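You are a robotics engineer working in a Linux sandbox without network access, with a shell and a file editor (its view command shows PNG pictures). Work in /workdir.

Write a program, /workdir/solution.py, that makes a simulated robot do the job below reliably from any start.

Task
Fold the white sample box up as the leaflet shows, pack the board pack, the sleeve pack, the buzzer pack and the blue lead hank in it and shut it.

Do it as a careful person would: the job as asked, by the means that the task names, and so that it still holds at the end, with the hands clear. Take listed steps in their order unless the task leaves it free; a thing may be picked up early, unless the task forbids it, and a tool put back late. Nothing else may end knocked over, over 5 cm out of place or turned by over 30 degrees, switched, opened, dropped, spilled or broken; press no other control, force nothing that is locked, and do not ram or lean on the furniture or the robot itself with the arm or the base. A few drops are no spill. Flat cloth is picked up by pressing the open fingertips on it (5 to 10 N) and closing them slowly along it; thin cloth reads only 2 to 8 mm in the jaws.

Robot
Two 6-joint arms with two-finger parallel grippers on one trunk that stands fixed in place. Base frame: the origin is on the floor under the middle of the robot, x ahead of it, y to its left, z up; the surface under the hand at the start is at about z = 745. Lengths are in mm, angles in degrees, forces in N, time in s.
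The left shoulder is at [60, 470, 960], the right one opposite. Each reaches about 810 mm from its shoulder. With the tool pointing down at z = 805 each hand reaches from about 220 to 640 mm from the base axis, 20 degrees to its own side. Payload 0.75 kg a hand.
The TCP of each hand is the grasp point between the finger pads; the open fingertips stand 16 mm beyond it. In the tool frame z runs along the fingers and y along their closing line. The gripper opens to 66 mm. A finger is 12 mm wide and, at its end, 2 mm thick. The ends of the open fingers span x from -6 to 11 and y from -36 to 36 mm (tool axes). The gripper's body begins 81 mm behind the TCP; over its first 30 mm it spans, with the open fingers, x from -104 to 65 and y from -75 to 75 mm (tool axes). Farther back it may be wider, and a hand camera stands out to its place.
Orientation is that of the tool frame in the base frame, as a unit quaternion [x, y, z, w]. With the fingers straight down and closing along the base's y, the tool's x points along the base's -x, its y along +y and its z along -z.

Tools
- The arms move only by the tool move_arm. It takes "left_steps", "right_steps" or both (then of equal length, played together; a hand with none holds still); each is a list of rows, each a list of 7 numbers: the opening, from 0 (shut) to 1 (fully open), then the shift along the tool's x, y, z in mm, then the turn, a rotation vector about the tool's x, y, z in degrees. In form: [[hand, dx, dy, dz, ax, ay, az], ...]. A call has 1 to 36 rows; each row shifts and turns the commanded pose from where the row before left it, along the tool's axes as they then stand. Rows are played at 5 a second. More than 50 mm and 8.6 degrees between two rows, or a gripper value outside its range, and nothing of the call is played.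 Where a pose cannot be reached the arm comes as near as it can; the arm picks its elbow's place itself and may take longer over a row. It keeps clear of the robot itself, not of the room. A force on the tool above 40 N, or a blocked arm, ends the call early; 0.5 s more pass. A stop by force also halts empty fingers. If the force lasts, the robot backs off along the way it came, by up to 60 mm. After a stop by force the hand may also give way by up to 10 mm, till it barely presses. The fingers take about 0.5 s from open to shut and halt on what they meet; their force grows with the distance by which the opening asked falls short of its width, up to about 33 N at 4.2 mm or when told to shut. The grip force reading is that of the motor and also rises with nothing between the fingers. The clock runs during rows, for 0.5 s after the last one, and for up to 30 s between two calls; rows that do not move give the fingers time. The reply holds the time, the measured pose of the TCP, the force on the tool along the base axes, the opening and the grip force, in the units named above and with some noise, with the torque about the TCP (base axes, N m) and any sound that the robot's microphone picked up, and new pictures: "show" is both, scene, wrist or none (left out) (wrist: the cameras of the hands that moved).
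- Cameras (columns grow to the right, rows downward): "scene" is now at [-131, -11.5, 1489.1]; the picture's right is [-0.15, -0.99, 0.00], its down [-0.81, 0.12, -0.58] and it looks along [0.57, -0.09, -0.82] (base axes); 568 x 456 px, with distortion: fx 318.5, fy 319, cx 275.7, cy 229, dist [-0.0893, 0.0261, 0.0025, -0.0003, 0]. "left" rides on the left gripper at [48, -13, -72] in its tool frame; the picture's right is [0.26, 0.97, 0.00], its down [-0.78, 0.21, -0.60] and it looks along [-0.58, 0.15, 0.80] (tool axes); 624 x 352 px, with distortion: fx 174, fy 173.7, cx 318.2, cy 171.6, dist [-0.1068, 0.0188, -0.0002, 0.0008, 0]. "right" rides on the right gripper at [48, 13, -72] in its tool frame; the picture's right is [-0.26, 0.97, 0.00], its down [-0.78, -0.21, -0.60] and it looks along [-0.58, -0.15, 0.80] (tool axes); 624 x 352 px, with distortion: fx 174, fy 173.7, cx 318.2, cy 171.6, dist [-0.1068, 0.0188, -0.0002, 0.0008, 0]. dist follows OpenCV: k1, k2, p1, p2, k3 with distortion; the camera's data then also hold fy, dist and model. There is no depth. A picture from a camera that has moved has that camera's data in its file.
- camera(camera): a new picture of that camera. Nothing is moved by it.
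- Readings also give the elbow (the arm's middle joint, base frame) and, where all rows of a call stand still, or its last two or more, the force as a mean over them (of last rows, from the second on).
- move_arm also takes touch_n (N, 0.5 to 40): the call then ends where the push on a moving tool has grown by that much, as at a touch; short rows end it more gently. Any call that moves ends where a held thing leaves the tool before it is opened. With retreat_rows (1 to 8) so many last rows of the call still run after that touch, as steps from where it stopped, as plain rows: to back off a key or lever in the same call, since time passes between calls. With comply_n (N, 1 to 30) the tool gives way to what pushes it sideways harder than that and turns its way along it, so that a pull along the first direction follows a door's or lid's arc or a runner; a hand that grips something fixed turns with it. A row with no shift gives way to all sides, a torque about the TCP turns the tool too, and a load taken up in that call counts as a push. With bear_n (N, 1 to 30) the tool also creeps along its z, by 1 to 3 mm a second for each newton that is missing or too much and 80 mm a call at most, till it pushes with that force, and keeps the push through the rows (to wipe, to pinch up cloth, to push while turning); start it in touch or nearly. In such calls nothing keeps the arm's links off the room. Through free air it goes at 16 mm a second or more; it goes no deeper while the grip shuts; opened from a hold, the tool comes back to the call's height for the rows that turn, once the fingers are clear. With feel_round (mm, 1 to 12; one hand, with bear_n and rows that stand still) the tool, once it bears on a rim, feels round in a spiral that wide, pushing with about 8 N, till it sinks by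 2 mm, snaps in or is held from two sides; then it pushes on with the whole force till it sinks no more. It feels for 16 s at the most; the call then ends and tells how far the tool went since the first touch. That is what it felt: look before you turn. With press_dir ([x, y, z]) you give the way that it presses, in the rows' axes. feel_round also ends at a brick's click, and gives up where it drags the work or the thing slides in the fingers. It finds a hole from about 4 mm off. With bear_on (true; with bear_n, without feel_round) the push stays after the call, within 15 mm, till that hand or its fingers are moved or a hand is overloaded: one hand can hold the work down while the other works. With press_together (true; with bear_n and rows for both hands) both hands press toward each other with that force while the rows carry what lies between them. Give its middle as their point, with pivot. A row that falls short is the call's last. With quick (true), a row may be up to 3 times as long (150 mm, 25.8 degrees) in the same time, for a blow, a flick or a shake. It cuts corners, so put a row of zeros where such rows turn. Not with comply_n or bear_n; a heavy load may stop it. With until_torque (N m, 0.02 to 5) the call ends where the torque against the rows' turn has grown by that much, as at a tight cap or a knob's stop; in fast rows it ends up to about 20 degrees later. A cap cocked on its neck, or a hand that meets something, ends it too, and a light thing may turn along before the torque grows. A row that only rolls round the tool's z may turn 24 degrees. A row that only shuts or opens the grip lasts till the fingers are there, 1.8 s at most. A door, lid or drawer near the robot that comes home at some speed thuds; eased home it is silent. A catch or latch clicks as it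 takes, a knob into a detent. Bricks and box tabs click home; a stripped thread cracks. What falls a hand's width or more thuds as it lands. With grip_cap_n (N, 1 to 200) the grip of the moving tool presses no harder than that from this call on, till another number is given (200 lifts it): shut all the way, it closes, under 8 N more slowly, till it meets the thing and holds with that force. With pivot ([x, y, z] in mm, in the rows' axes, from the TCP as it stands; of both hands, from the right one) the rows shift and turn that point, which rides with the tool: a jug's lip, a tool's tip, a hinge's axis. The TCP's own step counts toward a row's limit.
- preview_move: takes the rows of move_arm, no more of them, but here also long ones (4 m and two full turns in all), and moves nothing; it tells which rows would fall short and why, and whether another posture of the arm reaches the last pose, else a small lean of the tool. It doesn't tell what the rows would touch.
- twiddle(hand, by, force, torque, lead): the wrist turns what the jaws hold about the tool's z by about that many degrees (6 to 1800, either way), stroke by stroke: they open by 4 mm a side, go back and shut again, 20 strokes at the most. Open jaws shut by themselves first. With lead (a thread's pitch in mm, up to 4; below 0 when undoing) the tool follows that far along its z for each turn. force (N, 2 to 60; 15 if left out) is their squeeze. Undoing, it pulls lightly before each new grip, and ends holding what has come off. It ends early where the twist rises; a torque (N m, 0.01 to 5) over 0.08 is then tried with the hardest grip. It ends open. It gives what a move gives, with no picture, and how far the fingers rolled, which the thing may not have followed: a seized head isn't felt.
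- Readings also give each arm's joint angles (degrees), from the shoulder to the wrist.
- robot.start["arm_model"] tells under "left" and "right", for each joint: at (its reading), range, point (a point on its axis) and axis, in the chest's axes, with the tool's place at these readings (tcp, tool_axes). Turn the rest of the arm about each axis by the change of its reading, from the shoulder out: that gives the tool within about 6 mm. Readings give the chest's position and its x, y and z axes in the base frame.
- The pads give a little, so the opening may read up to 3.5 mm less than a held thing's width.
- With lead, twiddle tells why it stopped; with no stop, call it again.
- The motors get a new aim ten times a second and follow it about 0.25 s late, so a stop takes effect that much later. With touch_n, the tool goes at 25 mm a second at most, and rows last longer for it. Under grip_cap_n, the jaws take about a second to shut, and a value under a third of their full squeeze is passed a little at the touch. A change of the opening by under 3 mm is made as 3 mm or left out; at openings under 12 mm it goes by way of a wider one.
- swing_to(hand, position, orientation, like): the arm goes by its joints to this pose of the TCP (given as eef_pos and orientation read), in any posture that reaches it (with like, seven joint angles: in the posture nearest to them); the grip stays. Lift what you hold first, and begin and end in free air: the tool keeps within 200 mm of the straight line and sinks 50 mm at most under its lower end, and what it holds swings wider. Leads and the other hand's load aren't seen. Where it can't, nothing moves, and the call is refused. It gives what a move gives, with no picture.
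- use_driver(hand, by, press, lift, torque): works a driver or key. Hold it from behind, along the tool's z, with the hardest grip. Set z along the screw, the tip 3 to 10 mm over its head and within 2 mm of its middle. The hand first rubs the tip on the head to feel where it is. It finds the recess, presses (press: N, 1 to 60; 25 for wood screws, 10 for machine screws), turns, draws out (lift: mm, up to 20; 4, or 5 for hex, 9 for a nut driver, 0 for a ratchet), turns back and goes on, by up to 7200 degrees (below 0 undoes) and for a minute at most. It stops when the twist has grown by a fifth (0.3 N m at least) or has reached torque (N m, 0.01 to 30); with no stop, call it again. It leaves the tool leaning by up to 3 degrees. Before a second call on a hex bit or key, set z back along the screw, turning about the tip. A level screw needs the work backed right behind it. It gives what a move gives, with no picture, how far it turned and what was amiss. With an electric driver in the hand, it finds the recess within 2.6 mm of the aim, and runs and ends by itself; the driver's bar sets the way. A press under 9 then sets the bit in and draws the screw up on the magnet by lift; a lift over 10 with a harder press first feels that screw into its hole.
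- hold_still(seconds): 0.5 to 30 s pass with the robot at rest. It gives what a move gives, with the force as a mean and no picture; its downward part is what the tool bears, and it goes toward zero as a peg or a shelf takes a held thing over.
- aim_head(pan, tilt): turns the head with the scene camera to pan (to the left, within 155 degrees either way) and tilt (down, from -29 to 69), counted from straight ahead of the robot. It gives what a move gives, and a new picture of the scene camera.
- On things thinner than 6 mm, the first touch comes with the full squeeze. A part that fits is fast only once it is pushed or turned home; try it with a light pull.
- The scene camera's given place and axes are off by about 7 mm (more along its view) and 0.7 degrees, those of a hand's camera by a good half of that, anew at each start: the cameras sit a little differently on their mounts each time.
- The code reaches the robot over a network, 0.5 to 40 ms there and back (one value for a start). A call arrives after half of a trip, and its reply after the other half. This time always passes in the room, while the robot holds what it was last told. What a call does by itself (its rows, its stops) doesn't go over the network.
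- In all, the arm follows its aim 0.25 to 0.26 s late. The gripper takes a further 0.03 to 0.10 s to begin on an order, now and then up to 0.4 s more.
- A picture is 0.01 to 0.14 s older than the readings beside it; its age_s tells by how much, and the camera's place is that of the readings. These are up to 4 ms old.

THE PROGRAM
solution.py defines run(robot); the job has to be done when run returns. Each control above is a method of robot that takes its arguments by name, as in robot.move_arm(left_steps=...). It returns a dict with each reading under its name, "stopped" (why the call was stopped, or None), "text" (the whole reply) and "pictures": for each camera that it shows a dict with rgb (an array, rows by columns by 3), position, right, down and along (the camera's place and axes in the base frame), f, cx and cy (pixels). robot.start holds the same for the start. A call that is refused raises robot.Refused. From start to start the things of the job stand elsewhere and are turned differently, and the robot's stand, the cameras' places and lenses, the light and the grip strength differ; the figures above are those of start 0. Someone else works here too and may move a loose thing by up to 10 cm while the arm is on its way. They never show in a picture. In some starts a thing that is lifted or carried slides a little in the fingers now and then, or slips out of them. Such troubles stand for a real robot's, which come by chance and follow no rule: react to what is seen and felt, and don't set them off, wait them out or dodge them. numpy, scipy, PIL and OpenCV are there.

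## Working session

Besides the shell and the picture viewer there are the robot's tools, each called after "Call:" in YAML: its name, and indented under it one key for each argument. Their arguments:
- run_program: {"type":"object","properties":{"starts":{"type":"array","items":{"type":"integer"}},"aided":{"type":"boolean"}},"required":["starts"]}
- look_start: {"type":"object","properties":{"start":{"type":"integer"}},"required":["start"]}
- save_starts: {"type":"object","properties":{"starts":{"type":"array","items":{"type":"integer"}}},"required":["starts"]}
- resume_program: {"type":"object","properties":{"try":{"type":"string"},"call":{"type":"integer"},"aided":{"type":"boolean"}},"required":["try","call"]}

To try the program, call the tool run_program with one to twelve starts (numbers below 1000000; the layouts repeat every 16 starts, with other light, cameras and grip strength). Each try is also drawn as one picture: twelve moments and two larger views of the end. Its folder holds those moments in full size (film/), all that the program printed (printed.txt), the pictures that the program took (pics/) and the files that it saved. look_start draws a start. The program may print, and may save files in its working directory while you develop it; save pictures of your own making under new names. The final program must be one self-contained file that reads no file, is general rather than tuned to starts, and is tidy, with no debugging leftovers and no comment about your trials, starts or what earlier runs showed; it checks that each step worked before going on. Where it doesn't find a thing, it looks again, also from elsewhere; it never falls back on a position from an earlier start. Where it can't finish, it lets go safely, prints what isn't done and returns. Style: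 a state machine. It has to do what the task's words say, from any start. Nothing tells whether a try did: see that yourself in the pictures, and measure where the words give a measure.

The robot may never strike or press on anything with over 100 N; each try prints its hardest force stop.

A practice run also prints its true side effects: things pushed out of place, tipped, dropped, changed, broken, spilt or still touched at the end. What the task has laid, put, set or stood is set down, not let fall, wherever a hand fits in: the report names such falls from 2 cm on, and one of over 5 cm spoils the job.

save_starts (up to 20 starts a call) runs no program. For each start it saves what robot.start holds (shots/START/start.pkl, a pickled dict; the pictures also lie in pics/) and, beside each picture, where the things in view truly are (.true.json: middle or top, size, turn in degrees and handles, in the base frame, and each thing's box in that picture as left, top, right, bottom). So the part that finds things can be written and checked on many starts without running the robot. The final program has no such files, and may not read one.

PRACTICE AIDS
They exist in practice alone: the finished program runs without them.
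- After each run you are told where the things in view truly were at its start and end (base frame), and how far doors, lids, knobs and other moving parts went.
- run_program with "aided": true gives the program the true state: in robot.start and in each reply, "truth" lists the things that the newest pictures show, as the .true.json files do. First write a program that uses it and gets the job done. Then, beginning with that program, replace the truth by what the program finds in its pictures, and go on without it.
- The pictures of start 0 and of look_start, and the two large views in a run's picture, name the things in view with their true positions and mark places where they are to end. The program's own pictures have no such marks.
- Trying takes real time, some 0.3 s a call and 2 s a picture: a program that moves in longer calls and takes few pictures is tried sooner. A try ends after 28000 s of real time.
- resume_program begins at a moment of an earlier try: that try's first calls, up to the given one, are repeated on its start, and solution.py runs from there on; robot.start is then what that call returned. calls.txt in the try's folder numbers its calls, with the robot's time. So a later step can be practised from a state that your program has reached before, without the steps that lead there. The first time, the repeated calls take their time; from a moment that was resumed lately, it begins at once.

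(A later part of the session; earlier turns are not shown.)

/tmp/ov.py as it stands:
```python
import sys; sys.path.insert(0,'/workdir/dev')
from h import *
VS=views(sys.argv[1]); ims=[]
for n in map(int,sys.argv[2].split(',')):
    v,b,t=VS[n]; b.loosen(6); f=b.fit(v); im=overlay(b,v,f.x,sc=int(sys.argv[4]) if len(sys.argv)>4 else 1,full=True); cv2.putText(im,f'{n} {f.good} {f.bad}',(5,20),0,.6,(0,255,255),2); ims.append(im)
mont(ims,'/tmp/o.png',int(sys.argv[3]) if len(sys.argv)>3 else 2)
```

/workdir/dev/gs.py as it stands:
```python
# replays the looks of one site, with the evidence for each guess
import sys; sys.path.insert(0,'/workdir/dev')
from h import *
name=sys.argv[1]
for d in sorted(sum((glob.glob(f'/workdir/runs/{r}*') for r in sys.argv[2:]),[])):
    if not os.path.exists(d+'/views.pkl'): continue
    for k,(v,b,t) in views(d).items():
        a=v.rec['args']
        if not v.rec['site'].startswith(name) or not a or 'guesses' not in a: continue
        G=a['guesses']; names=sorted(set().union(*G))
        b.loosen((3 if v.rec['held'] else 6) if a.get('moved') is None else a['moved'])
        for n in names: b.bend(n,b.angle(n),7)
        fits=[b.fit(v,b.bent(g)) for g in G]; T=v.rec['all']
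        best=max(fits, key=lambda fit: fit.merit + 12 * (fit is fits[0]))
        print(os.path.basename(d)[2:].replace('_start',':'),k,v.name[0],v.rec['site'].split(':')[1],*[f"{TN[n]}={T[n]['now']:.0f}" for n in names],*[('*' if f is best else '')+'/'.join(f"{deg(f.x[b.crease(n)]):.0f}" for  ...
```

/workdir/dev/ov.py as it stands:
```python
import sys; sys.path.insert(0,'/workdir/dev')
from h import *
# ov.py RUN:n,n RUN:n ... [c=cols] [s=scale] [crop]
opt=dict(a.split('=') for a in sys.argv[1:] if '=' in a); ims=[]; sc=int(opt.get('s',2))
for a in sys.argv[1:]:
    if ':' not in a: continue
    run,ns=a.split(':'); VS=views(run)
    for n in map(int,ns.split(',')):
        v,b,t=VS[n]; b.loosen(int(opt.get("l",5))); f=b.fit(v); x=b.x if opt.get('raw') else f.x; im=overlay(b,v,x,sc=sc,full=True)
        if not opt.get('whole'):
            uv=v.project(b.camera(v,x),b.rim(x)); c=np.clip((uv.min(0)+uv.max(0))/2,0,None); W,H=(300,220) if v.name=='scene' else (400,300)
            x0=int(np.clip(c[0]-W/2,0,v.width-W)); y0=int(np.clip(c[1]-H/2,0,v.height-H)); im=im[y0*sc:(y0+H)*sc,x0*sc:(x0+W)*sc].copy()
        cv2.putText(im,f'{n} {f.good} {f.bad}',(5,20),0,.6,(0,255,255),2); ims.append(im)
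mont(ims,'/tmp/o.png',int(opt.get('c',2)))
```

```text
truly, at the end (base frame, mm): white sample box middle [371.0, -18.0, 746.0], turned 0.0 degrees; board pack middle [411.0, 12.0, 758.0], turned -1.0 degrees; white sample box inside top [371.0, -16.0, 748.0], turned 0.0 degrees; sleeve pack middle [336.0, 12.0, 757.0], turned -1.0 degrees; buzzer pack middle [411.0, -41.0, 757.0], turned -179.0 degrees; blue lead hank middle [332.0, -43.0, 758.0], turned -1.0 degrees; white sample box wall top middle [370.0, -94.0, 798.0], turned to 76.9 degrees (shut 90.0, open 0.0); white sample box left front ear middle [313.0, -93.0, 772.0], turned to 89.6 degrees (shut 90.0, open 0.0); white sample box front wall middle [370.0, -97.0, 772.0], turned to 89.6 degrees (shut 90.0, open 0.0); white sample box inner wall middle [370.0, -90.0, 774.0], turned to 102.1 degrees (shut 90.0, open 0.0); white sample box right front ear middle [427.0, -94.0, 772.0], turned to 89.6 degrees (shut 90.0, open 0.0); white sample box left back ear middle [313.0, 59.0, 772.0], turned to 89.4 degrees (shut 90.0, open 0.0); white sample box back wall middle [371.0, 62.0, 772.0], turned to 87.6 degrees (shut 90.0, open 0.0); white sample box right back ear middle [429.0, 58.0, 772.0], turned to 89.5 degrees (shut 90.0, open 0.0)
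truly, parts that move: white sample box front wall turns from 90 (shut) to 0 (open) degrees: -0 at the start, -2.2 to 90.3 on the way, 89.6 at the end; white sample box wall top turns from 90 (shut) to 0 (open) degrees: -0 at the start, -0.2 to 89.3 on the way, 76.9 at the end; white sample box inner wall turns from 90 (shut) to 0 (open) degrees: -0 at the start, -0 to 110.9 on the way, 102.1 at the end; white sample box left front ear turns from 90 (shut) to 0 (open) degrees: -0 at the start, -55.6 to 142.2 on the way, 89.6 at the end; white sample box left side turns from 90 (shut) to 0 (open) degrees: 0 at the start, 0 to 153.7 on the way, 89.6 at the end; white sample box right front ear turns from 90 (shut) to 0 (open) degrees: -0 at the start, -45.8 to 147.6 on the way, 89.6 at the end; white sample box right side turns from 90 (shut) to 0 (open) degrees: -0 at the start, -0 to 151.2 on the way, 89.8 at the end; white sample box back wall turns from 90 (shut) to 0 (open) degrees: -0 at the start, -1.3 to 90.5 on the way, 87.6 at the end
TROUBLE in sides call 76: a move ended early: stopped in row 3 (left hand): the force on the tool passed its limit at 40 N (the readings are from after the stop); the commanded pose is now the measured one [1260, 1247, 1162, 813, 807]
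ended at finished t 832 calls 341 real 610

start 24: the program ran to its end; ended at 790 s after 316 calls; force stops 0; side effects: none; picture: runs/058_start24/film.png
truly, at the start (base frame, mm): white sample box middle [457.0, 167.0, 746.0], turned -14.0 degrees; board pack middle [540.0, -96.0, 755.0], turned 174.0 degrees; white sample box inside top [458.0, 168.0, 748.0], turned -14.0 degrees; sleeve pack middle [389.0, -183.0, 754.0], turned -146.0 degrees; buzzer pack middle [385.0, -70.0, 754.0], turned 26.0 degrees; blue lead hank middle [543.0, -192.0, 755.0], turned 62.0 degrees; white sample box left side middle [348.0, 194.0, 746.0], turned to 0.0 degrees (shut 90.0, open 0.0); white sample box left front ear middle [323.0, 93.0, 746.0], turned to -0.0 degrees (shut 90.0, open 0.0); white sample box inner wall middle [417.0, 10.0, 746.0], turned to -0.0 degrees (shut 90.0, open 0.0); white sample box wall top middle [424.0, 37.0, 746.0], turned to -0.0 degrees (shut 90.0, open 0.0); white sample box left back ear middle [375.0, 295.0, 746.0], turned to 0.0 degrees (shut 90.0, open 0.0); white sample box front wall middle [431.0, 65.0, 746.0], turned to -0.0 degrees (shut 90.0, open 0.0); white sample box back wall middle [483.0, 268.0, 746.0], turned to -0.0 degrees (shut 90.0, open 0.0); white sample box right front ear middle [540.0, 37.0, 746.0], turned to -0.0 degrees (shut 90.0, open 0.0); white sample box left lid wing middle [410.0, 393.0, 746.0], turned to 0.0 degrees (shut 90.0, open 0.0); white sample box right side middle [566.0, 139.0, 746.0], turned to 0.0 degrees (shut 90.0, open 0.0)
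truly, at the end (base frame, mm): white sample box middle [378.0, -16.0, 746.0], turned -1.0 degrees; board pack middle [419.0, 14.0, 758.0], turned 179.0 degrees; white sample box inside top [378.0, -14.0, 748.0], turned -1.0 degrees; sleeve pack middle [341.0, 14.0, 757.0], turned 179.0 degrees; white sample box wall top middle [378.0, -92.0, 798.0], turned to 76.6 degrees (shut 90.0, open 0.0); white sample box left front ear middle [320.0, -91.0, 772.0], turned to 89.6 degrees (shut 90.0, open 0.0); white sample box front wall middle [378.0, -95.0, 772.0], turned to 89.6 degrees (shut 90.0, open 0.0); white sample box inner wall middle [378.0, -88.0, 774.0], turned to 102.3 degrees (shut 90.0, open 0.0); white sample box left back ear middle [321.0, 60.0, 772.0], turned to 89.5 degrees (shut 90.0, open 0.0); white sample box back wall middle [379.0, 64.0, 772.0], turned to 87.6 degrees (shut 90.0, open 0.0)
truly, parts that move: white sample box left side turns from 90 (shut) to 0 (open) degrees: 0 at the start, 0 to 153.5 on the way, 89.6 at the end; white sample box left front ear turns from 90 (shut) to 0 (open) degrees: -0 at the start, -54.7 to 140.8 on the way, 89.6 at the end; white sample box inner wall turns from 90 (shut) to 0 (open) degrees: -0 at the start, -0 to 111.3 on the way, 102.3 at the end; white sample box wall top turns from 90 (shut) to 0 (open) degrees: -0 at the start, -0.2 to 89.8 on the way, 76.6 at the end; white sample box left back ear turns from 90 (shut) to 0 (open) degrees: 0 at the start, -54.7 to 143.9 on the way, 89.5 at the end; white sample box front wall turns from 90 (shut) to 0 (open) degrees: -0 at the start, -3.2 to 90 on the way, 89.6 at the end; white sample box back wall turns from 90 (shut) to 0 (open) degrees: -0 at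 the start, -1.1 to 90.5 on the way, 87.6 at the end; white sample box right front ear turns from 90 (shut) to 0 (open) degrees: -0 at the start, -50.1 to 147.9 on the way, 89.6 at the end
ended at finished t 790 calls 316 real 594

start 35: the program ran to its end; ended at 796 s after 315 calls; force stops 0; side effects: none; picture: runs/058_start35/film.png
truly, at the start (base frame, mm): white sample box middle [496.0, 202.0, 746.0], turned -4.0 degrees; board pack middle [576.0, -38.0, 755.0], turned -151.0 degrees; white sample box inside top [496.0, 203.0, 748.0], turned -4.0 degrees; sleeve pack middle [391.0, -178.0, 754.0], turned 65.0 degrees; buzzer pack middle [554.0, -271.0, 754.0], turned 6.0 degrees; blue lead hank middle [474.0, -107.0, 755.0], turned 128.0 degrees; white sample box left front ear middle [377.0, 105.0, 746.0], turned to -0.0 degrees (shut 90.0, open 0.0); white sample box left side middle [384.0, 210.0, 746.0], turned to -0.0 degrees (shut 90.0, open 0.0); white sample box wall top middle [486.0, 68.0, 746.0], turned to -0.0 degrees (shut 90.0, open 0.0); white sample box inner wall middle [484.0, 40.0, 746.0], turned to -0.0 degrees (shut 90.0, open 0.0); white sample box front wall middle [488.0, 97.0, 746.0], turned to -0.0 degrees (shut 90.0, open 0.0); white sample box left back ear middle [392.0, 314.0, 746.0], turned to 0.0 degrees (shut 90.0, open 0.0)
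truly, at the end (base frame, mm): white sample box middle [401.0, -23.0, 746.0], turned -1.0 degrees; board pack middle [442.0, 7.0, 758.0], turned 177.0 degrees; white sample box inside top [401.0, -21.0, 748.0], turned -1.0 degrees; sleeve pack middle [364.0, 9.0, 757.0], turned -1.0 degrees; white sample box wall top middle [400.0, -99.0, 798.0], turned to 77.4 degrees (shut 90.0, open 0.0); white sample box left front ear middle [343.0, -98.0, 772.0], turned to 89.6 degrees (shut 90.0, open 0.0); white sample box front wall middle [400.0, -102.0, 772.0], turned to 89.6 degrees (shut 90.0, open 0.0); white sample box inner wall middle [400.0, -95.0, 774.0], turned to 101.6 degrees (shut 90.0, open 0.0); white sample box lid flap middle [400.0, -92.0, 773.0], turned to 88.2 degrees (shut 90.0, open 0.0); white sample box right front ear middle [458.0, -100.0, 772.0], turned to 89.6 degrees (shut 90.0, open 0.0); white sample box left back ear middle [344.0, 54.0, 772.0], turned to 89.6 degrees (shut 90.0, open 0.0); white sample box back wall middle [402.0, 56.0, 772.0], turned to 89.5 degrees (shut 90.0, open 0.0)
truly, parts that move: white sample box left front ear turns from 90 (shut) to 0 (open) degrees: -0 at the start, -48.7 to 140.4 on the way, 89.6 at the end; white sample box left side turns from 90 (shut) to 0 (open) degrees: -0 at the start, -0 to 151.8 on the way, 89.7 at the end; white sample box wall top turns from 90 (shut) to 0 (open) degrees: -0 at the start, -0.2 to 87.4 on the way, 77.4 at the end; white sample box inner wall turns from 90 (shut) to 0 (open) degrees: -0 at the start, -0 to 108.6 on the way, 101.6 at the end; white sample box front wall turns from 90 (shut) to 0 (open) degrees: -0 at the start, -3.9 to 90.2 on the way, 89.6 at the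 end; white sample box left back ear turns from 90 (shut) to 0 (open) degrees: 0 at the start, -48.7 to 143 on the way, 89.6 at the end; white sample box left lid wing turns from 90 (shut) to 0 (open) degrees: 0 at the start, 0 to 144.1 on the way, 87.9 at the end; white sample box lid turns from 90 (shut) to 0 (open) degrees: 0 at the start, -1.1 to 92 on the way, 92 at the end
ended at finished t 796 calls 315 real 589

start 16: the program ran to its end; ended at 826 s after 331 calls; force stops 0; side effects: none; picture: runs/058_start16/film.png
truly, at the start (base frame, mm): white sample box middle [323.0, 157.0, 746.0], turned -15.0 degrees; board pack middle [537.0, -38.0, 755.0], turned 11.0 degrees; white sample box inside top [324.0, 159.0, 748.0], turned -15.0 degrees; sleeve pack middle [432.0, -53.0, 754.0], turned 56.0 degrees; buzzer pack middle [495.0, -153.0, 754.0], turned -14.0 degrees; blue lead hank middle [323.0, -251.0, 755.0], turned 108.0 degrees; white sample box front wall middle [295.0, 56.0, 746.0], turned to -0.0 degrees (shut 90.0, open 0.0); white sample box right side middle [431.0, 127.0, 746.0], turned to 0.0 degrees (shut 90.0, open 0.0); white sample box left side middle [215.0, 187.0, 746.0], turned to -0.0 degrees (shut 90.0, open 0.0); white sample box back wall middle [351.0, 258.0, 746.0], turned to -0.0 degrees (shut 90.0, open 0.0); white sample box wall top middle [288.0, 28.0, 746.0], turned to -0.0 degrees (shut 90.0, open 0.0); white sample box right front ear middle [403.0, 26.0, 746.0], turned to -0.0 degrees (shut 90.0, open 0.0); white sample box left front ear middle [187.0, 85.0, 746.0], turned to -0.0 degrees (shut 90.0, open 0.0); white sample box inner wall middle [280.0, 1.0, 746.0], turned to -0.0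 degrees (shut 90.0, open 0.0); white sample box right back ear middle [459.0, 228.0, 746.0], turned to 0.0 degrees (shut 90.0, open 0.0); white sample box left back ear middle [243.0, 287.0, 746.0], turned to 0.0 degrees (shut 90.0, open 0.0)
truly, at the end (base frame, mm): white sample box middle [375.0, -20.0, 746.0], turned 0.0 degrees; board pack middle [412.0, 10.0, 758.0], turned -1.0 degrees; white sample box inside top [375.0, -18.0, 748.0], turned 0.0 degrees; sleeve pack middle [342.0, 11.0, 757.0], turned -2.0 degrees; blue lead hank middle [340.0, -45.0, 758.0], turned 179.0 degrees; white sample box wall top middle [375.0, -95.0, 798.0], turned to 77.0 degrees (shut 90.0, open 0.0); white sample box left front ear middle [317.0, -95.0, 772.0], turned to 89.6 degrees (shut 90.0, open 0.0); white sample box front wall middle [375.0, -99.0, 772.0], turned to 89.6 degrees (shut 90.0, open 0.0); white sample box inner wall middle [375.0, -92.0, 774.0], turned to 102.0 degrees (shut 90.0, open 0.0); white sample box left back ear middle [318.0, 57.0, 772.0], turned to 89.4 degrees (shut 90.0, open 0.0); white sample box back wall middle [376.0, 61.0, 772.0], turned to 87.6 degrees (shut 90.0, open 0.0); leaflet middle [676.0, 252.0, 878.0], turned -100.0 degrees
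truly, parts that move: white sample box front wall turns from 90 (shut) to 0 (open) degrees: -0 at the start, -1.6 to 90.5 on the way, 89.6 at the end; white sample box right side turns from 90 (shut) to 0 (open) degrees: 0 at the start, 0 to 150.4 on the way, 90 at the end; white sample box left side turns from 90 (shut) to 0 (open) degrees: -0 at the start, -0 to 153.2 on the way, 89.6 at the end; white sample box back wall turns from 90 (shut) to 0 (open) degrees: -0 at the start, -0.9 to 90.5 on the way, 87.6 at the end; white sample box wall top turns from 90 (shut) to 0 (open) degrees: -0 at the start, -0.2 to 87.2 on the way, 77 at the end; white sample box right front ear turns from 90 (shut) to 0 (open) degrees: -0 at the start, -43.5 to 147.5 on the way, 89.6 at the end; white sample box left front ear turns from 90 (shut) to 0 (open) degrees: -0 at the start, -53.7 to 141.4 on the way, 89.6 at the end; white sample box inner wall turns from 90 (shut) to 0 (open) degrees: -0 at the start, -0 to 107.7 on the way, 102 at the end
ended at finished t 826 calls 331 real 590

start 17: the program ran to its end; ended at 846 s after 349 calls; force stops 1, the hardest at 40 N; side effects: none; picture: runs/058_start17/film.png
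truly, at the start (base frame, mm): white sample box middle [377.0, 215.0, 746.0], turned 32.0 degrees; board pack middle [427.0, -55.0, 755.0], turned -7.0 degrees; white sample box inside top [376.0, 216.0, 748.0], turned 32.0 degrees; sleeve pack middle [313.0, -139.0, 754.0], turned -118.0 degrees; buzzer pack middle [570.0, 3.0, 754.0], turned 9.0 degrees; blue lead hank middle [410.0, -147.0, 755.0], turned 127.0 degrees; white sample box back wall middle [322.0, 304.0, 746.0], turned to -0.0 degrees (shut 90.0, open 0.0); white sample box right side middle [473.0, 274.0, 746.0], turned to -0.0 degrees (shut 90.0, open 0.0); white sample box right back ear middle [418.0, 362.0, 746.0], turned to 0.0 degrees (shut 90.0, open 0.0); white sample box front wall middle [432.0, 126.0, 746.0], turned to -0.0 degrees (shut 90.0, open 0.0); white sample box right front ear middle [528.0, 185.0, 746.0], turned to -0.0 degrees (shut 90.0, open 0.0); white sample box left side middle [282.0, 156.0, 746.0], turned to 0.0 degrees (shut 90.0, open 0.0); white sample box left back ear middle [227.0, 245.0, 746.0], turned to 0.0 degrees (shut 90.0, open 0.0); white sample box lid middle [270.0, 389.0, 746.0], turned to -0.0 degrees (shut 90.0, open 0.0); white sample box right lid wing middle [354.0, 445.0, 746.0], turned to 0.0 degrees (shut 90.0, open 0.0); white sample box wall top middle [448.0, 101.0, 746.0], turned to -0.0 degrees (shut 90.0, open 0.0)
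truly, at the end (base frame, mm): white sample box middle [377.0, -18.0, 746.0], turned -1.0 degrees; board pack middle [419.0, 12.0, 758.0], turned -1.0 degrees; white sample box inside top [377.0, -16.0, 748.0], turned -1.0 degrees; sleeve pack middle [342.0, 11.0, 757.0], turned -178.0 degrees; buzzer pack middle [425.0, -44.0, 757.0], turned -1.0 degrees; blue lead hank middle [342.0, -43.0, 758.0], turned 179.0 degrees; white sample box wall top middle [376.0, -94.0, 798.0], turned to 77.8 degrees (shut 90.0, open 0.0); white sample box front wall middle [376.0, -97.0, 772.0], turned to 89.6 degrees (shut 90.0, open 0.0); white sample box inner wall middle [376.0, -90.0, 774.0], turned to 101.2 degrees (shut 90.0, open 0.0); white sample box left back ear middle [320.0, 58.0, 772.0], turned to 89.5 degrees (shut 90.0, open 0.0); white sample box back wall middle [378.0, 61.0, 772.0], turned to 88.9 degrees (shut 90.0, open 0.0)
truly, parts that move: white sample box back wall turns from 90 (shut) to 0 (open) degrees: -0 at the start, -1.9 to 90.5 on the way, 88.9 at the end; white sample box right side turns from 90 (shut) to 0 (open) degrees: -0 at the start, -0 to 149.6 on the way, 89.3 at the end; white sample box right back ear turns from 90 (shut) to 0 (open) degrees: 0 at the start, -40.3 to 146.8 on the way, 89.5 at the end; white sample box front wall turns from 90 (shut) to 0 (open) degrees: -0 at the start, -2.7 to 90 on the way, 89.6 at the end; white sample box right front ear turns from 90 (shut) to 0 (open) degrees: -0 at the start, -40.4 to 148 on the way, 89.6 at the end; white sample box left side turns from 90 (shut) to 0 (open) degrees: 0 at the start, 0 to 154.1 on the way, 89.8 at the end; white sample box left back ear turns from 90 (shut)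 to 0 (open) degrees: 0 at the start, -56.7 to 144.3 on the way, 89.5 at the end; white sample box lid turns from 90 (shut) to 0 (open) degrees: -0 at the start, -1.3 to 92.9 on the way, 92.9 at the end
TROUBLE in roll call 196: a move ended early: stopped in row 4 (left hand): the force on the tool passed its limit at 40 N (the readings are from after the stop); the commanded pose is now the measured one [1463, 813, 807]
ended at finished t 846 calls 349 real 605

start 37: the program ran to its end; ended at 772 s after 301 calls; force stops 0; side effects: none; picture: runs/058_start37/film.png
truly, at the start (base frame, mm): white sample box middle [328.0, 86.0, 746.0], turned 12.0 degrees; board pack middle [330.0, -187.0, 755.0], turned 115.0 degrees; white sample box inside top [327.0, 88.0, 748.0], turned 12.0 degrees; sleeve pack middle [494.0, -329.0, 754.0], turned 46.0 degrees; buzzer pack middle [497.0, -119.0, 754.0], turned -140.0 degrees; blue lead hank middle [318.0, -301.0, 755.0], turned -18.0 degrees; white sample box front wall middle [350.0, -16.0, 746.0], turned to -0.0 degrees (shut 90.0, open 0.0); white sample box wall top middle [356.0, -44.0, 746.0], turned to -0.0 degrees (shut 90.0, open 0.0); white sample box inner wall middle [362.0, -72.0, 746.0], turned to -0.0 degrees (shut 90.0, open 0.0); white sample box right front ear middle [459.0, 7.0, 746.0], turned to -0.0 degrees (shut 90.0, open 0.0); white sample box right side middle [437.0, 110.0, 746.0], turned to -0.0 degrees (shut 90.0, open 0.0); white sample box left front ear middle [240.0, -40.0, 746.0], turned to -0.0 degrees (shut 90.0, open 0.0); white sample box left side middle [218.0, 63.0, 746.0], turned to 0.0 degrees (shut 90.0, open 0.0); white sample box back wall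 middle [306.0, 189.0, 746.0], turned to -0.0 degrees (shut 90.0, open 0.0); white sample box right back ear middle [416.0, 212.0, 746.0], turned to 0.0 degrees (shut 90.0, open 0.0); white sample box left back ear middle [197.0, 165.0, 746.0], turned to 0.0 degrees (shut 90.0, open 0.0)
truly, at the end (base frame, mm): white sample box middle [375.0, -16.0, 746.0], turned -1.0 degrees; board pack middle [416.0, 14.0, 758.0], turned 178.0 degrees; white sample box inside top [375.0, -14.0, 748.0], turned -1.0 degrees; sleeve pack middle [340.0, 16.0, 757.0], turned 0.0 degrees; buzzer pack middle [419.0, -40.0, 757.0], turned 179.0 degrees; blue lead hank middle [342.0, -40.0, 758.0], turned -1.0 degrees; white sample box wall top middle [373.0, -92.0, 798.0], turned to 77.4 degrees (shut 90.0, open 0.0); white sample box left front ear middle [316.0, -91.0, 772.0], turned to 89.6 degrees (shut 90.0, open 0.0); white sample box front wall middle [373.0, -95.0, 772.0], turned to 89.6 degrees (shut 90.0, open 0.0); white sample box inner wall middle [373.0, -88.0, 774.0], turned to 101.6 degrees (shut 90.0, open 0.0); white sample box left back ear middle [318.0, 61.0, 772.0], turned to 89.5 degrees (shut 90.0, open 0.0); white sample box back wall middle [376.0, 64.0, 772.0], turned to 87.6 degrees (shut 90.0, open 0.0); white sample box right back ear middle [434.0, 59.0, 772.0], turned to 89.5 degrees (shut 90.0, open 0.0)
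truly, parts that move: white sample box front wall turns from 90 (shut) to 0 (open) degrees: -0 at the start, -2.3 to 90 on the way, 89.6 at the end; white sample box wall top turns from 90 (shut) to 0 (open) degrees: -0 at the start, -0.2 to 88.7 on the way, 77.4 at the end; white sample box inner wall turns from 90 (shut) to 0 (open) degrees: -0 at the start, -0 to 111.2 on the way, 101.6 at the end; white sample box right front ear turns from 90 (shut) to 0 (open) degrees: -0 at the start, -42.2 to 147.3 on the way, 89.6 at the end; white sample box right side turns from 90 (shut) to 0 (open) degrees: -0 at the start, -0 to 150.1 on the way, 89.8 at the end; white sample box left front ear turns from 90 (shut) to 0 (open) degrees: -0 at the start, -54.5 to 141.8 on the way, 89.6 at the end; white sample box left side turns from 90 (shut) to 0 (open) degrees: 0 at the start, 0 to 153.4 on the way, 89.8 at the end; white sample box back wall turns from 90 (shut) to 0 (open) degrees: -0 at the start, -0.5 to 90.5 on the way, 87.6 at the end
ended at finished t 772 calls 301 real 584

start 38: the program ran to its end; ended at 825 s after 329 calls; force stops 0; side effects: none; picture: runs/058_start38/film.png
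truly, at the start (base frame, mm): white sample box middle [463.0, 254.0, 746.0], turned 30.0 degrees; board pack middle [422.0, -187.0, 755.0], turned -51.0 degrees; white sample box inside top [462.0, 255.0, 748.0], turned 30.0 degrees; sleeve pack middle [350.0, -21.0, 754.0], turned 14.0 degrees; buzzer pack middle [475.0, -27.0, 754.0], turned -137.0 degrees; blue lead hank middle [601.0, -42.0, 755.0], turned -11.0 degrees; white sample box left side middle [366.0, 197.0, 746.0], turned to 0.0 degrees (shut 90.0, open 0.0); white sample box left back ear middle [314.0, 287.0, 746.0], turned to 0.0 degrees (shut 90.0, open 0.0); white sample box left front ear middle [419.0, 107.0, 746.0], turned to -0.0 degrees (shut 90.0, open 0.0); white sample box back wall middle [410.0, 344.0, 746.0], turned to -0.0 degrees (shut 90.0, open 0.0); white sample box front wall middle [516.0, 163.0, 746.0], turned to -0.0 degrees (shut 90.0, open 0.0); white sample box wall top middle [530.0, 139.0, 746.0], turned to -0.0 degrees (shut 90.0, open 0.0); white sample box left lid wing middle [270.0, 382.0, 746.0], turned to 0.0 degrees (shut 90.0, open 0.0); white sample box inner wall middle [545.0, 114.0, 746.0], turned to -0.0 degrees (shut 90.0, open 0.0); white sample box lid middle [360.0, 430.0, 746.0], turned to -0.0 degrees (shut 90.0, open 0.0); white sample box right side middle [560.0, 311.0, 746.0], turned to -0.0 degrees (shut 90.0, open 0.0)
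truly, at the end (base frame, mm): white sample box middle [380.0, -15.0, 746.0], turned 0.0 degrees; board pack middle [419.0, 15.0, 758.0], turned 3.0 degrees; white sample box inside top [380.0, -13.0, 748.0], turned 0.0 degrees; sleeve pack middle [343.0, 14.0, 757.0], turned 0.0 degrees; buzzer pack middle [432.0, -38.0, 757.0], turned 180.0 degrees; blue lead hank middle [344.0, -42.0, 758.0], turned 2.0 degrees; white sample box wall top middle [380.0, -91.0, 798.0], turned to 77.0 degrees (shut 90.0, open 0.0); white sample box left front ear middle [322.0, -91.0, 772.0], turned to 89.6 degrees (shut 90.0, open 0.0); white sample box front wall middle [380.0, -94.0, 772.0], turned to 89.6 degrees (shut 90.0, open 0.0); white sample box inner wall middle [380.0, -87.0, 774.0], turned to 102.0 degrees (shut 90.0, open 0.0); white sample box left back ear middle [321.0, 61.0, 772.0], turned to 89.6 degrees (shut 90.0, open 0.0); white sample box back wall middle [380.0, 65.0, 772.0], turned to 89.6 degrees (shut 90.0, open 0.0)
truly, parts that move: white sample box left side turns from 90 (shut) to 0 (open) degrees: 0 at the start, 0 to 153.1 on the way, 89 at the end; white sample box left back ear turns from 90 (shut) to 0 (open) degrees: 0 at the start, -52.8 to 143.8 on the way, 89.6 at the end; white sample box left front ear turns from 90 (shut) to 0 (open) degrees: -0 at the start, -52.8 to 141.5 on the way, 89.6 at the end; white sample box back wall turns from 90 (shut) to 0 (open) degrees: -0 at the start, -1.1 to 90.5 on the way, 89.6 at the end; white sample box front wall turns from 90 (shut) to 0 (open) degrees: -0 at the start, -3.3 to 90 on the way, 89.6 at the end; white sample box wall top turns from 90 (shut) to 0 (open) degrees: -0 at the start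, -0.2 to 87.7 on the way, 77 at the end; white sample box left lid wing turns from 90 (shut) to 0 (open) degrees: 0 at the start, 0 to 149.7 on the way, 88.3 at the end; white sample box inner wall turns from 90 (shut) to 0 (open) degrees: -0 at the start, -0 to 109.4 on the way, 102 at the end
ended at finished t 825 calls 329 real 610

start 23: the program ran to its end; ended at 806 s after 322 calls; force stops 1, the hardest at 40 N; side effects: none; picture: runs/058_start23/film.png
truly, at the start (base frame, mm): white sample box middle [449.0, 90.0, 746.0], turned -29.0 degrees; board pack middle [575.0, -375.0, 755.0], turned 55.0 degrees; white sample box inside top [450.0, 92.0, 748.0], turned -29.0 degrees; sleeve pack middle [345.0, -306.0, 754.0], turned 106.0 degrees; buzzer pack middle [543.0, -116.0, 754.0], turned 150.0 degrees; blue lead hank middle [551.0, -270.0, 755.0], turned -45.0 degrees; white sample box left front ear middle [300.0, 54.0, 746.0], turned to -0.0 degrees (shut 90.0, open 0.0); white sample box left side middle [351.0, 145.0, 746.0], turned to -0.0 degrees (shut 90.0, open 0.0); white sample box front wall middle [398.0, -1.0, 746.0], turned to -0.0 degrees (shut 90.0, open 0.0); white sample box wall top middle [384.0, -26.0, 746.0], turned to -0.0 degrees (shut 90.0, open 0.0); white sample box inner wall middle [370.0, -51.0, 746.0], turned to -0.0 degrees (shut 90.0, open 0.0); white sample box left back ear middle [403.0, 236.0, 746.0], turned to 0.0 degrees (shut 90.0, open 0.0); white sample box right front ear middle [495.0, -56.0, 746.0], turned to -0.0 degrees (shut 90.0, open 0.0); white sample box back wall middle [501.0, 181.0, 746.0], turned to -0.0 degrees (shut 90.0, open 0.0); white sample box right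 side middle [547.0, 35.0, 746.0], turned to 0.0 degrees (shut 90.0, open 0.0); white sample box right back ear middle [598.0, 126.0, 746.0], turned to 0.0 degrees (shut 90.0, open 0.0)
truly, at the end (base frame, mm): white sample box middle [380.0, -28.0, 746.0], turned -1.0 degrees; board pack middle [420.0, 5.0, 758.0], turned 0.0 degrees; white sample box inside top [380.0, -27.0, 748.0], turned -1.0 degrees; sleeve pack middle [347.0, 0.0, 757.0], turned 179.0 degrees; buzzer pack middle [420.0, -52.0, 757.0], turned -180.0 degrees; blue lead hank middle [343.0, -52.0, 758.0], turned -1.0 degrees; white sample box wall top middle [378.0, -104.0, 798.0], turned to 77.4 degrees (shut 90.0, open 0.0); white sample box left front ear middle [321.0, -103.0, 772.0], turned to 89.6 degrees (shut 90.0, open 0.0); white sample box front wall middle [378.0, -108.0, 772.0], turned to 89.6 degrees (shut 90.0, open 0.0); white sample box inner wall middle [378.0, -101.0, 774.0], turned to 101.6 degrees (shut 90.0, open 0.0); white sample box left back ear middle [323.0, 49.0, 772.0], turned to 89.6 degrees (shut 90.0, open 0.0); white sample box back wall middle [382.0, 51.0, 772.0], turned to 89.4 degrees (shut 90.0, open 0.0)
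truly, parts that move: white sample box left front ear turns from 90 (shut) to 0 (open) degrees: -0 at the start, -47.2 to 141.8 on the way, 89.6 at the end; white sample box left side turns from 90 (shut) to 0 (open) degrees: -0 at the start, -0 to 153.1 on the way, 89.9 at the end; white sample box front wall turns from 90 (shut) to 0 (open) degrees: -0 at the start, -3.5 to 90.1 on the way, 89.6 at the end; white sample box wall top turns from 90 (shut) to 0 (open) degrees: -0 at the start, -0.2 to 91 on the way, 77.4 at the end; white sample box inner wall turns from 90 (shut) to 0 (open) degrees: -0 at the start, -0.1 to 106.1 on the way, 101.6 at the end; white sample box left back ear turns from 90 (shut) to 0 (open) degrees: 0 at the start, -47.6 to 143.8 on the way, 89.6 at the end; white sample box right front ear turns from 90 (shut) to 0 (open) degrees: -0 at the start, -40.2 to 148 on the way, 89.6 at the end; white sample box back wall turns from 90 (shut) to 0 (open) degrees: -0 at the start, -1.2 to 90.5 on the way, 89.4 at the end
TROUBLE in sides call 59: a move ended early: stopped in row 4 (left hand): the force on the tool passed its limit at 40 N (the readings are from after the stop); the commanded pose is now the measured one [1260, 1247, 1159, 813, 807]
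ended at finished t 806 calls 322 real 602

start 18: the program ran to its end; ended at 534 s after 233 calls; force stops 0; side effects: none; picture: runs/058_start18/film.png
truly, at the start (base frame, mm): white sample box middle [463.0, 227.0, 746.0], turned 8.0 degrees; board pack middle [607.0, -44.0, 755.0], turned -72.0 degrees; white sample box inside top [463.0, 229.0, 748.0], turned 8.0 degrees; sleeve pack middle [318.0, -6.0, 754.0], turned -167.0 degrees; buzzer pack middle [394.0, -221.0, 754.0], turned 146.0 degrees; blue lead hank middle [426.0, -139.0, 755.0], turned -144.0 degrees; white sample box left side middle [352.0, 211.0, 746.0], turned to 0.0 degrees (shut 90.0, open 0.0); white sample box left front ear middle [366.0, 107.0, 746.0], turned to -0.0 degrees (shut 90.0, open 0.0); white sample box front wall middle [477.0, 123.0, 746.0], turned to -0.0 degrees (shut 90.0, open 0.0); white sample box wall top middle [481.0, 94.0, 746.0], turned to -0.0 degrees (shut 90.0, open 0.0); white sample box left back ear middle [338.0, 315.0, 746.0], turned to 0.0 degrees (shut 90.0, open 0.0); white sample box inner wall middle [485.0, 66.0, 746.0], turned to -0.0 degrees (shut 90.0, open 0.0); white sample box back wall middle [448.0, 331.0, 746.0], turned to -0.0 degrees (shut 90.0, open 0.0); white sample box right side middle [574.0, 242.0, 746.0], turned to 0.0 degrees (shut 90.0, open 0.0); white sample box right front ear middle [588.0, 138.0, 746.0], turned to -0.0 degrees (shut 90.0, open 0.0); white sample box left lid wing middle [334.0, 418.0, 746.0], turned to 0.0 degrees (shut 90.0, open 0.0)
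truly, at the end (base frame, mm): white sample box middle [365.0, 198.0, 747.0], turned 0.0 degrees; board pack middle [494.0, -198.0, 755.0], turned 0.0 degrees; white sample box inside top [365.0, 200.0, 748.0], turned 0.0 degrees; sleeve pack middle [346.0, -293.0, 754.0], turned 180.0 degrees; buzzer pack middle [394.0, -221.0, 754.0], turned 146.0 degrees; blue lead hank middle [468.0, -290.0, 755.0], turned 179.0 degrees; white sample box left lid wing middle [265.0, 406.0, 747.0], turned to 0.3 degrees (shut 90.0, open 0.0); white sample box lid middle [366.0, 402.0, 746.0], turned to 0.0 degrees (shut 90.0, open 0.0); white sample box lid flap middle [367.0, 497.0, 747.0], turned to 0.0 degrees (shut 90.0, open 0.0); white sample box left back ear middle [307.0, 277.0, 773.0], turned to 85.5 degrees (shut 90.0, open 0.0); white sample box back wall middle [366.0, 303.0, 746.0], turned to -0.0 degrees (shut 90.0, open 0.0); white sample box right back ear middle [424.0, 275.0, 772.0], turned to 87.7 degrees (shut 90.0, open 0.0); white sample box right lid wing middle [468.0, 405.0, 747.0], turned to 0.1 degrees (shut 90.0, open 0.0); white sample box left side middle [278.0, 199.0, 772.0], turned to 88.8 degrees (shut 90.0, open 0.0); white sample box right side middle [452.0, 198.0, 772.0], turned to 89.4 degrees (shut 90.0, open 0.0); white sample box left front ear middle [266.0, 96.0, 772.0], turned to -23.0 degrees (shut 90.0, open 0.0)
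truly, parts that move: white sample box left side turns from 90 (shut) to 0 (open) degrees: 0 at the start, 0 to 152.7 on the way, 88.8 at the end; white sample box left front ear turns from 90 (shut) to 0 (open) degrees: -0 at the start, -45.9 to 0.3 on the way, -23 at the end; white sample box front wall turns from 90 (shut) to 0 (open) degrees: -0 at the start, -2.7 to 0.7 on the way, -0 at the end; white sample box wall top turns from 90 (shut) to 0 (open) degrees: -0 at the start, -0.2 to 0.9 on the way, -0 at the end; white sample box left back ear turns from 90 (shut) to 0 (open) degrees: 0 at the start, -46.3 to 143.8 on the way, 85.5 at the end; white sample box inner wall turns from 90 (shut) to 0 (open) degrees: -0 at the start, -0 to 1.7 on the way, 0 at the end; white sample box back wall turns from 90 (shut) to 0 (open) degrees: -0 at the start, -0.7 to 0.3 on the way, -0 at the end; white sample box right side turns from 90 (shut) to 0 (open) degrees: 0 at the start, 0 to 152.7 on the way, 89.4 at the end
TROUBLE in sides call 110: the left hand missed the right side [1260, 1245, 1173]
TROUBLE in ears call 182: the left hand missed the left front ear [1404, 1386, 942]
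TROUBLE in ears call 202: the left hand missed the left front ear [1404, 1386, 942]
TROUBLE in ears call 222: the left hand missed the left front ear [1404, 1386, 942]
ended at ears t 534 calls 233 real 401

start 26: the program ran to its end; ended at 844 s after 336 calls; force stops 0; side effects: none; picture: runs/058_start26/film.png
truly, at the start (base frame, mm): white sample box middle [417.0, 162.0, 746.0], turned 22.0 degrees; board pack middle [594.0, -79.0, 755.0], turned -6.0 degrees; white sample box inside top [417.0, 164.0, 748.0], turned 22.0 degrees; sleeve pack middle [418.0, -106.0, 754.0], turned -114.0 degrees; buzzer pack middle [575.0, -7.0, 754.0], turned 1.0 degrees; blue lead hank middle [501.0, -101.0, 755.0], turned -120.0 degrees; white sample box back wall middle [378.0, 259.0, 746.0], turned to -0.0 degrees (shut 90.0, open 0.0); white sample box left back ear middle [274.0, 217.0, 746.0], turned to 0.0 degrees (shut 90.0, open 0.0); white sample box right back ear middle [482.0, 301.0, 746.0], turned to 0.0 degrees (shut 90.0, open 0.0); white sample box lid middle [340.0, 352.0, 746.0], turned to -0.0 degrees (shut 90.0, open 0.0); white sample box left side middle [313.0, 120.0, 746.0], turned to 0.0 degrees (shut 90.0, open 0.0); white sample box left front ear middle [353.0, 23.0, 746.0], turned to -0.0 degrees (shut 90.0, open 0.0); white sample box right side middle [521.0, 204.0, 746.0], turned to -0.0 degrees (shut 90.0, open 0.0); white sample box left lid wing middle [245.0, 316.0, 746.0], turned to 0.0 degrees (shut 90.0, open 0.0); white sample box right lid wing middle [433.0, 393.0, 746.0], turned to 0.0 degrees (shut 90.0, open 0.0); white sample box front wall middle [457.0, 65.0, 746.0], turned to -0.0 degrees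 (shut 90.0, open 0.0)
truly, at the end (base frame, mm): white sample box middle [372.0, -18.0, 746.0], turned 0.0 degrees; board pack middle [411.0, 14.0, 758.0], turned -1.0 degrees; white sample box inside top [372.0, -16.0, 748.0], turned 0.0 degrees; sleeve pack middle [336.0, 14.0, 757.0], turned 179.0 degrees; buzzer pack middle [413.0, -40.0, 757.0], turned 0.0 degrees; blue lead hank middle [338.0, -40.0, 758.0], turned 180.0 degrees; white sample box wall top middle [372.0, -94.0, 798.0], turned to 76.9 degrees (shut 90.0, open 0.0); white sample box left front ear middle [314.0, -93.0, 772.0], turned to 89.6 degrees (shut 90.0, open 0.0); white sample box front wall middle [372.0, -97.0, 772.0], turned to 89.6 degrees (shut 90.0, open 0.0); white sample box inner wall middle [372.0, -90.0, 774.0], turned to 102.1 degrees (shut 90.0, open 0.0); white sample box right front ear middle [429.0, -94.0, 772.0], turned to 89.6 degrees (shut 90.0, open 0.0); white sample box left back ear middle [314.0, 59.0, 772.0], turned to 89.5 degrees (shut 90.0, open 0.0); white sample box back wall middle [372.0, 63.0, 772.0], turned to 87.6 degrees (shut 90.0, open 0.0)
truly, parts that move: white sample box back wall turns from 90 (shut) to 0 (open) degrees: -0 at the start, -0.7 to 90.5 on the way, 87.6 at the end; white sample box left back ear turns from 90 (shut) to 0 (open) degrees: 0 at the start, -61.2 to 143.9 on the way, 89.5 at the end; white sample box right back ear turns from 90 (shut) to 0 (open) degrees: 0 at the start, -48.5 to 147.2 on the way, 89.5 at the end; white sample box lid turns from 90 (shut) to 0 (open) degrees: -0 at the start, -0.8 to 93.8 on the way, 93.8 at the end; white sample box left side turns from 90 (shut) to 0 (open) degrees: 0 at the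 start, 0 to 155.5 on the way, 90 at the end; white sample box left front ear turns from 90 (shut) to 0 (open) degrees: -0 at the start, -61.2 to 142.2 on the way, 89.6 at the end; white sample box right side turns from 90 (shut) to 0 (open) degrees: -0 at the start, -0 to 151.8 on the way, 89.9 at the end; white sample box left lid wing turns from 90 (shut) to 0 (open) degrees: 0 at the start, 0 to 149.5 on the way, 88.7 at the end
ended at finished t 844 calls 336 real 598
```

```bash
cd /workdir && grep -B7 -A1 -m1 "TROUBLE in ears" runs/058_start{28,25,18}/log.txt -h | cut -c1-190; grep -h "square.*SEE\|pin.*SEE\|bring.*SEE" runs/058_start{28,25,18}/log.txt | cut -c1-190 | awk 'NR<=30' | head -24
```

```text
[139] fold_ear:1387 l [ 62.3 -38.5  26.9] lag [ 0.8 -1.2  1.1] o 1.7 F 15 ls=89 rs=90 fw=-2 bw=-1
[141] fold_ear:1391 l [ 43.2 -78.2  73.3] lag [0.4 0.9 1.7] o 19.7 F 8 ls=89 rs=90 fw=-1
[142] fold_ear:1393 SEE left (103, 4) [367.5 204.2   2.1] err [-2.9  0.2  0.2] rs=89/90 rfe=92/88 ls=88/89 lbe=87/86 lfe=-31/-31
[143] fold_ear:1383 l [ -91.2 -107.    74.3] lag [-0.8 -0.3  0.7] o 55.7 F 16 ls=89 rs=90 fw=-1
[144] fold_ear:1383 SEE left (61, 3) [369.4 206.    1.3] err [-1.   2.  -0.6] rs=89/90 ls=88/89 lbe=87/86 lfe=88/-31
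[145] fold_ear:1385 l [-53.6 -76.6  29.7] lag [-0.9 -0.5 -1.7] o 55.7 F 7 ls=89 rs=90 fw=-1
[146] fold_ear:1386 l [-54.6 -76.1  27.5] lag [ 0.  -1.   0.5] o 0.0 F 4 ls=89 rs=90 fw=-1
TROUBLE in ears call 146: the left hand missed the left front ear [1404, 1386, 942]
[147] step:1721 peek [369.4 206.    1.3] err [-1.   2.  -0.6] rs=89/90 ls=88/89 lbe=87/86 lfe=88/-31
--
[154] fold_ear:1387 l [62.4 38.2 28.1] lag [ 0.7  1.6 -0.1] o 1.8 F 14 ls=93 rs=90
[156] fold_ear:1391 l [44.3 77.6 75.6] lag [-0.8 -0.3 -0.6] o 19.8 F 9 ls?=93 rs=90
[157] fold_ear:1393 SEE left (85, 4) [376.1 202.6   0.6] err [-0.7  2.6  0.6] rs=89/90 rbe=87/88 ls=92/93 lbe=-34/-34 lfe=-28/-34
[158] fold_ear:1383 l [-92.1 106.9  72.3] lag [-0.   0.4  2.7] o 55.8 F 11 ls=93 rs?=90
[159] fold_ear:1383 SEE left (124, 3) [376.1 202.4   0.6] err [-0.7  2.4  0.6] rs=89/90 rbe=88/88 rfe=-24/-24 ls=93/93 lbe=88/-34 lfe=-28/-34
[160] fold_ear:1385 l [-53.9  75.   28.3] lag [-0.6  1.8 -0.3] o 55.8 F 5 ls=93 rs?=90
[161] fold_ear:1386 l [-54.8  75.7  26.8] lag [0.3 1.1 1.2] o 0.0 F 4 ls=93 rs?=90
TROUBLE in ears call 161: the left hand missed the left back ear [1404, 1386, 942]
[162] step:1721 peek [376.1 202.4   0.6] err [-0.7  2.4  0.6] rs=89/90 rbe=88/88 rfe=-24/-24 ls=93/93 lbe=88/-34 lfe=-28/-34
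--
[175] fold_ear:1387 l [ 61.5 -40.3  27.2] lag [1.6 0.6 0.8] o 2.0 F 16 ls=89 rs=89 fw=-3 bw=-1
[177] fold_ear:1391 l [ 42.8 -76.4  75.1] lag [ 0.7 -0.9 -0.1] o 20.1 F 8 ls=89 rs=90 fw=-1
[178] fold_ear:1393 SEE left (95, 10) [372.6 202.    0.4] err [ 1.8  0.2 -0.5] rs=89/90 rfe=87/89 ls=89/89 lbe=87/86 lfe=-23/-23
[179] fold_ear:1383 l [ -90.8 -104.6   74.9] lag [-1.3 -2.7  0.1] o 56.1 F 12 ls=89 rs=90 fw=-1
[180] fold_ear:1383 SEE left (83, 0) [374.5 202.3  -0.3] err [ 3.7  0.5 -1.1] rs=89/90 ls=89/89 lbe=87/86 lfe=88/-23
[181] fold_ear:1385 l [-54.4 -75.9  27.7] lag [-0.1 -1.2  0.3] o 56.1 F 6 ls=89 rs=89 fw=-1
[182] fold_ear:1386 l [-54.7 -75.   25.5] lag [ 0.2 -2.1  2.5] o 0.0 F 6 ls=89 rs=89 fw=-1
TROUBLE in ears call 182: the left hand missed the left front ear [1404, 1386, 942]
[183] step:1721 peek [374.5 202.3  -0.3] err [ 3.7  0.5 -1.1] rs=89/89 ls=89/89 lbe=87/86 lfe=88/-23
[99] bring:1316 SEE scene (311, 0) [377.  203.2  -0.2] err [-3.4  0.   0.1] rs=75/75 ls=73/74
[101] pin:1303 SEE right (95, 0) [376.6 203.7  -0.4] err [-3.8  0.5 -0. ] rs=75/75 ls=73/74
[110] square:1365 SEE left (85, 0) [367.4 202.1   2.3] err [-2.8 -1.9  0.3] rs=89/90 rbe=-28/-21 rfe=-28/-22 ls=73/74
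[117] square:1365 SEE left (129, 1) [372.1 206.7   0.8] err [-3.3  3.7  0.3] rs=90/90 rbe=-23/-21 rfe=-23/-22 ls=91/92 lbe=-28/-31 lfe=-27/-31
[158] bring:1316 SEE scene (303, 9) [365.6 203.5   2. ] err [-3.7 -0.2  0.4] rs=89/90 ls=88/89 lbe=87/86 lfe=88/-31
[160] pin:1303 SEE right (67, 4) [365.1 204.    1.8] err [-4.1  0.3  0.2] rs=89/90 ls=88/89 lbe=87/86 lfe=88/-31
[178] bring:1316 SEE scene (299, 7) [364.1 201.9   1.7] err [-3.3 -0.1  0.4] rs=90/90 ls=88/89 lbe=87/86 lfe=88/-31
[180] pin:1303 SEE right (77, 3) [363.3 202.4   1.4] err [-4.   0.4  0.1] rs=90/90 ls=88/89 lbe=87/86 lfe=87/-31
[198] bring:1316 SEE scene (306, 6) [362.1 199.8   1.3] err [-3.4 -0.2  0.5] rs=89/90 ls=88/89 lbe=87/86 lfe=88/-31
[200] pin:1303 SEE right (73, 2) [361.5 200.5   1. ] err [-4.3  0.5  0.3] rs=89/90 ls=88/89 lbe=87/86 lfe=88/-31
[130] bring:1316 SEE scene (269, 2) [378.8 202.7  -0.4] err [-1.6  2.7  0.4] rs=72/74 ls=73/75
[132] pin:1303 SEE right (104, 0) [376.6 203.4  -0.1] err [-3.8  3.4  0.7] rs=72/74 ls=74/75
[141] square:1365 SEE left (93, 0) [368.5 203.5   2.7] err [-0.7  1.9  0.5] rs=90/91 rbe=-28/-25 rfe=-29/-24 ls=74/75
[148] square:1365 SEE left (135, 0) [375.2 202.4   0.6] err [-1.   2.4  0.6] rs=90/91 rfe=-25/-24 ls=92/93 lbe=-28/-34 lfe=-28/-34
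[173] bring:1316 SEE scene (316, 5) [373.9 201.9   0.2] err [-1.7  2.7  0.5] rs=89/90 rbe=88/88 rfe=-26/-24 ls=91/93 lbe=87/-34 lfe=-32/-34
[175] pin:1303 SEE right (115, 8) [371.8 202.9   0.6] err [-3.8  3.7  1. ] rs=89/90 rbe=88/88 ls=92/93 lbe=87/-34
[193] bring:1316 SEE scene (306, 5) [374.  201.9   0.2] err [-1.3  2.6  0.5] rs=90/90 rbe=88/88 rfe=-27/-24 ls=91/93 lbe=87/-34 lfe=-32/-34
[195] pin:1303 SEE right (118, 4) [371.6 202.7   0.6] err [-3.8  3.5  0.9] rs=90/90 rbe=88/88 ls=92/93 lbe=87/-34
[213] bring:1316 SEE scene (296, 5) [372.8 200.4  -0. ] err [-1.6  2.6  0.3] rs=89/90 rbe=88/87 rfe=-25/-24 ls=91/93 lbe=86/-34 lfe=-32/-34
[215] pin:1303 SEE right (125, 5) [370.5 201.1   0.4] err [-3.9  3.4  0.7] rs=89/90 rbe=88/87 ls=92/93 lbe=86/-34
[135] bring:1316 SEE scene (309, 1) [376.8 203.2  -0.1] err [ 0.4  0.4 -0.5] rs=76/75 ls=72/74
[137] pin:1303 SEE right (100, 0) [378.6 202.2  -0.7] err [ 2.2 -0.6 -1. ] rs=75/75 ls=73/74
[146] square:1365 SEE left (84, 1) [367.  202.5   2.2] err [-0.2  0.3 -0.1] rs=90/91 rbe=-28/-24 rfe=-28/-24 ls=73/74
[153] square:1365 SEE left (129, 1) [375.6 201.8  -0.7] err [ 0.4  1.2 -0.5] rs=91/91 rbe=-28/-24 rfe=-24/-24 ls=90/91 lbe=-29/-23 lfe=-28/-23
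```

```bash
cd /workdir && python3 dev/gs.py fold_ear 058 > /tmp/ears.txt; grep " 1383 " /tmp/ears.txt | grep -v " \*-" | head -20; echo; grep " 1383 lfe" /tmp/ears.txt | grep " \*-" | head -12;  grep " 1383 lbe" /tmp/ears.txt | grep " \*-" | head -12; python3 dev/ov.py 058_start28:144 058_start25:159 058_start18:180 058_start24:163 c=2 s=1
```

```text
8:18 180 l 1383 lfe=-23 -23(67,0) 30(72,0) 61(75,0) *88(83,0)
8:18 200 l 1383 lfe=-23 *87(80,1) 30(64,0) 61(81,1) 87(84,1)
8:18 220 l 1383 lfe=-23 *87(76,1) 30(66,1) 60(73,1) 88(78,1)
8:25 159 l 1383 lbe=-34 -34(107,5) 30(117,4) 60(107,5) *88(124,3)
8:25 179 l 1383 lbe=-34 *87(105,4) 30(105,4) 60(112,4) 87(108,4)
8:25 199 l 1383 lbe=-34 *86(107,3) 30(105,3) 59(109,3) 88(102,3)
8:25 219 l 1383 lbe=-34 *86(107,3) 30(106,3) 60(108,3) 88(107,3)
8:28 144 l 1383 lfe=-31 -30(65,15) 30(58,17) 60(65,16) *88(61,3)
8:28 164 l 1383 lfe=-31 *88(65,2) 30(63,15) 60(69,2) 88(63,2)
8:28 184 l 1383 lfe=-31 *88(72,20) 30(71,14) 60(72,15) 88(71,19)
8:28 204 l 1383 lfe=-31 88(65,19) *30(74,12) 60(74,12) 88(73,19)

8:16 167 l 1383 lfe=-29 *-27(64,12) 30(59,15) 60(58,13) 88(59,14)
8:17 166 l 1383 lfe=-30 *-29(58,16) 30(56,18) 60(58,18) 88(53,20)
8:23 158 l 1383 lfe=-24 *-24(59,12) 30(54,12) 60(57,12) 88(52,5)
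8:24 150 l 1383 lfe=-30 *-29(59,7) 30(53,10) 59(59,12) 87(58,12)
8:26 170 l 1383 lfe=-33 *-30(58,1) 30(57,2) 60(54,3) 88(54,3)
8:35 148 l 1383 lfe=-25 *-25(78,0) 30(77,0) 60(70,0) 88(82,0)
8:36 175 l 1383 lfe=-30 *-28(62,10) 30(55,12) 60(59,12) 88(53,17)
8:37 135 l 1383 lfe=-30 *-27(66,2) 30(67,4) 60(65,4) 88(63,9)
8:38 163 l 1383 lfe=-26 *-24(64,1) 30(65,1) 60(67,1) 88(62,1)
8:16 151 l 1383 lbe=-29 *-29(104,5) 30(109,6) 60(104,6) 88(102,6)
8:17 150 l 1383 lbe=-30 *-31(115,3) 30(117,3) 60(115,3) 88(115,3)
8:18 164 l 1383 lbe=-23 *-23(112,2) 30(112,2) 60(110,2) 88(112,2)
8:23 142 l 1383 lbe=-24 *-24(109,2) 30(116,2) 60(115,2) 88(112,1)
8:24 134 l 1383 lbe=-30 *-29(109,2) 30(111,3) 60(111,2) 88(108,2)
8:26 154 l 1383 lbe=-33 *-33(107,3) 30(112,4) 60(110,3) 88(108,3)
8:28 128 l 1383 lbe=-31 *-31(118,1) 30(119,1) 60(114,1) 88(112,1)
8:35 132 l 1383 lbe=-25 *-25(118,0) 30(123,0) 60(119,0) 88(121,0)
8:36 159 l 1383 lbe=-30 *-31(118,3) 30(123,3) 60(118,3) 88(119,3)
8:37 119 l 1383 lbe=-30 *-30(110,2) 31(113,3) 60(114,3) 88(111,4)
8:38 147 l 1383 lbe=-26 *-26(112,0) 30(103,0) 60(101,0) 88(102,0)Traceback (most recent call last):
  File "/workdir/dev/ov.py", line 9, in <module>
    v,b,t=VS[n]; b.loosen(int(opt.get("l",5))); f=b.fit(v); x=b.x if opt.get('raw') else f.x; im=overlay(b,v,x,sc=sc,full=True)
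          ~~^^^
KeyError: 163
```

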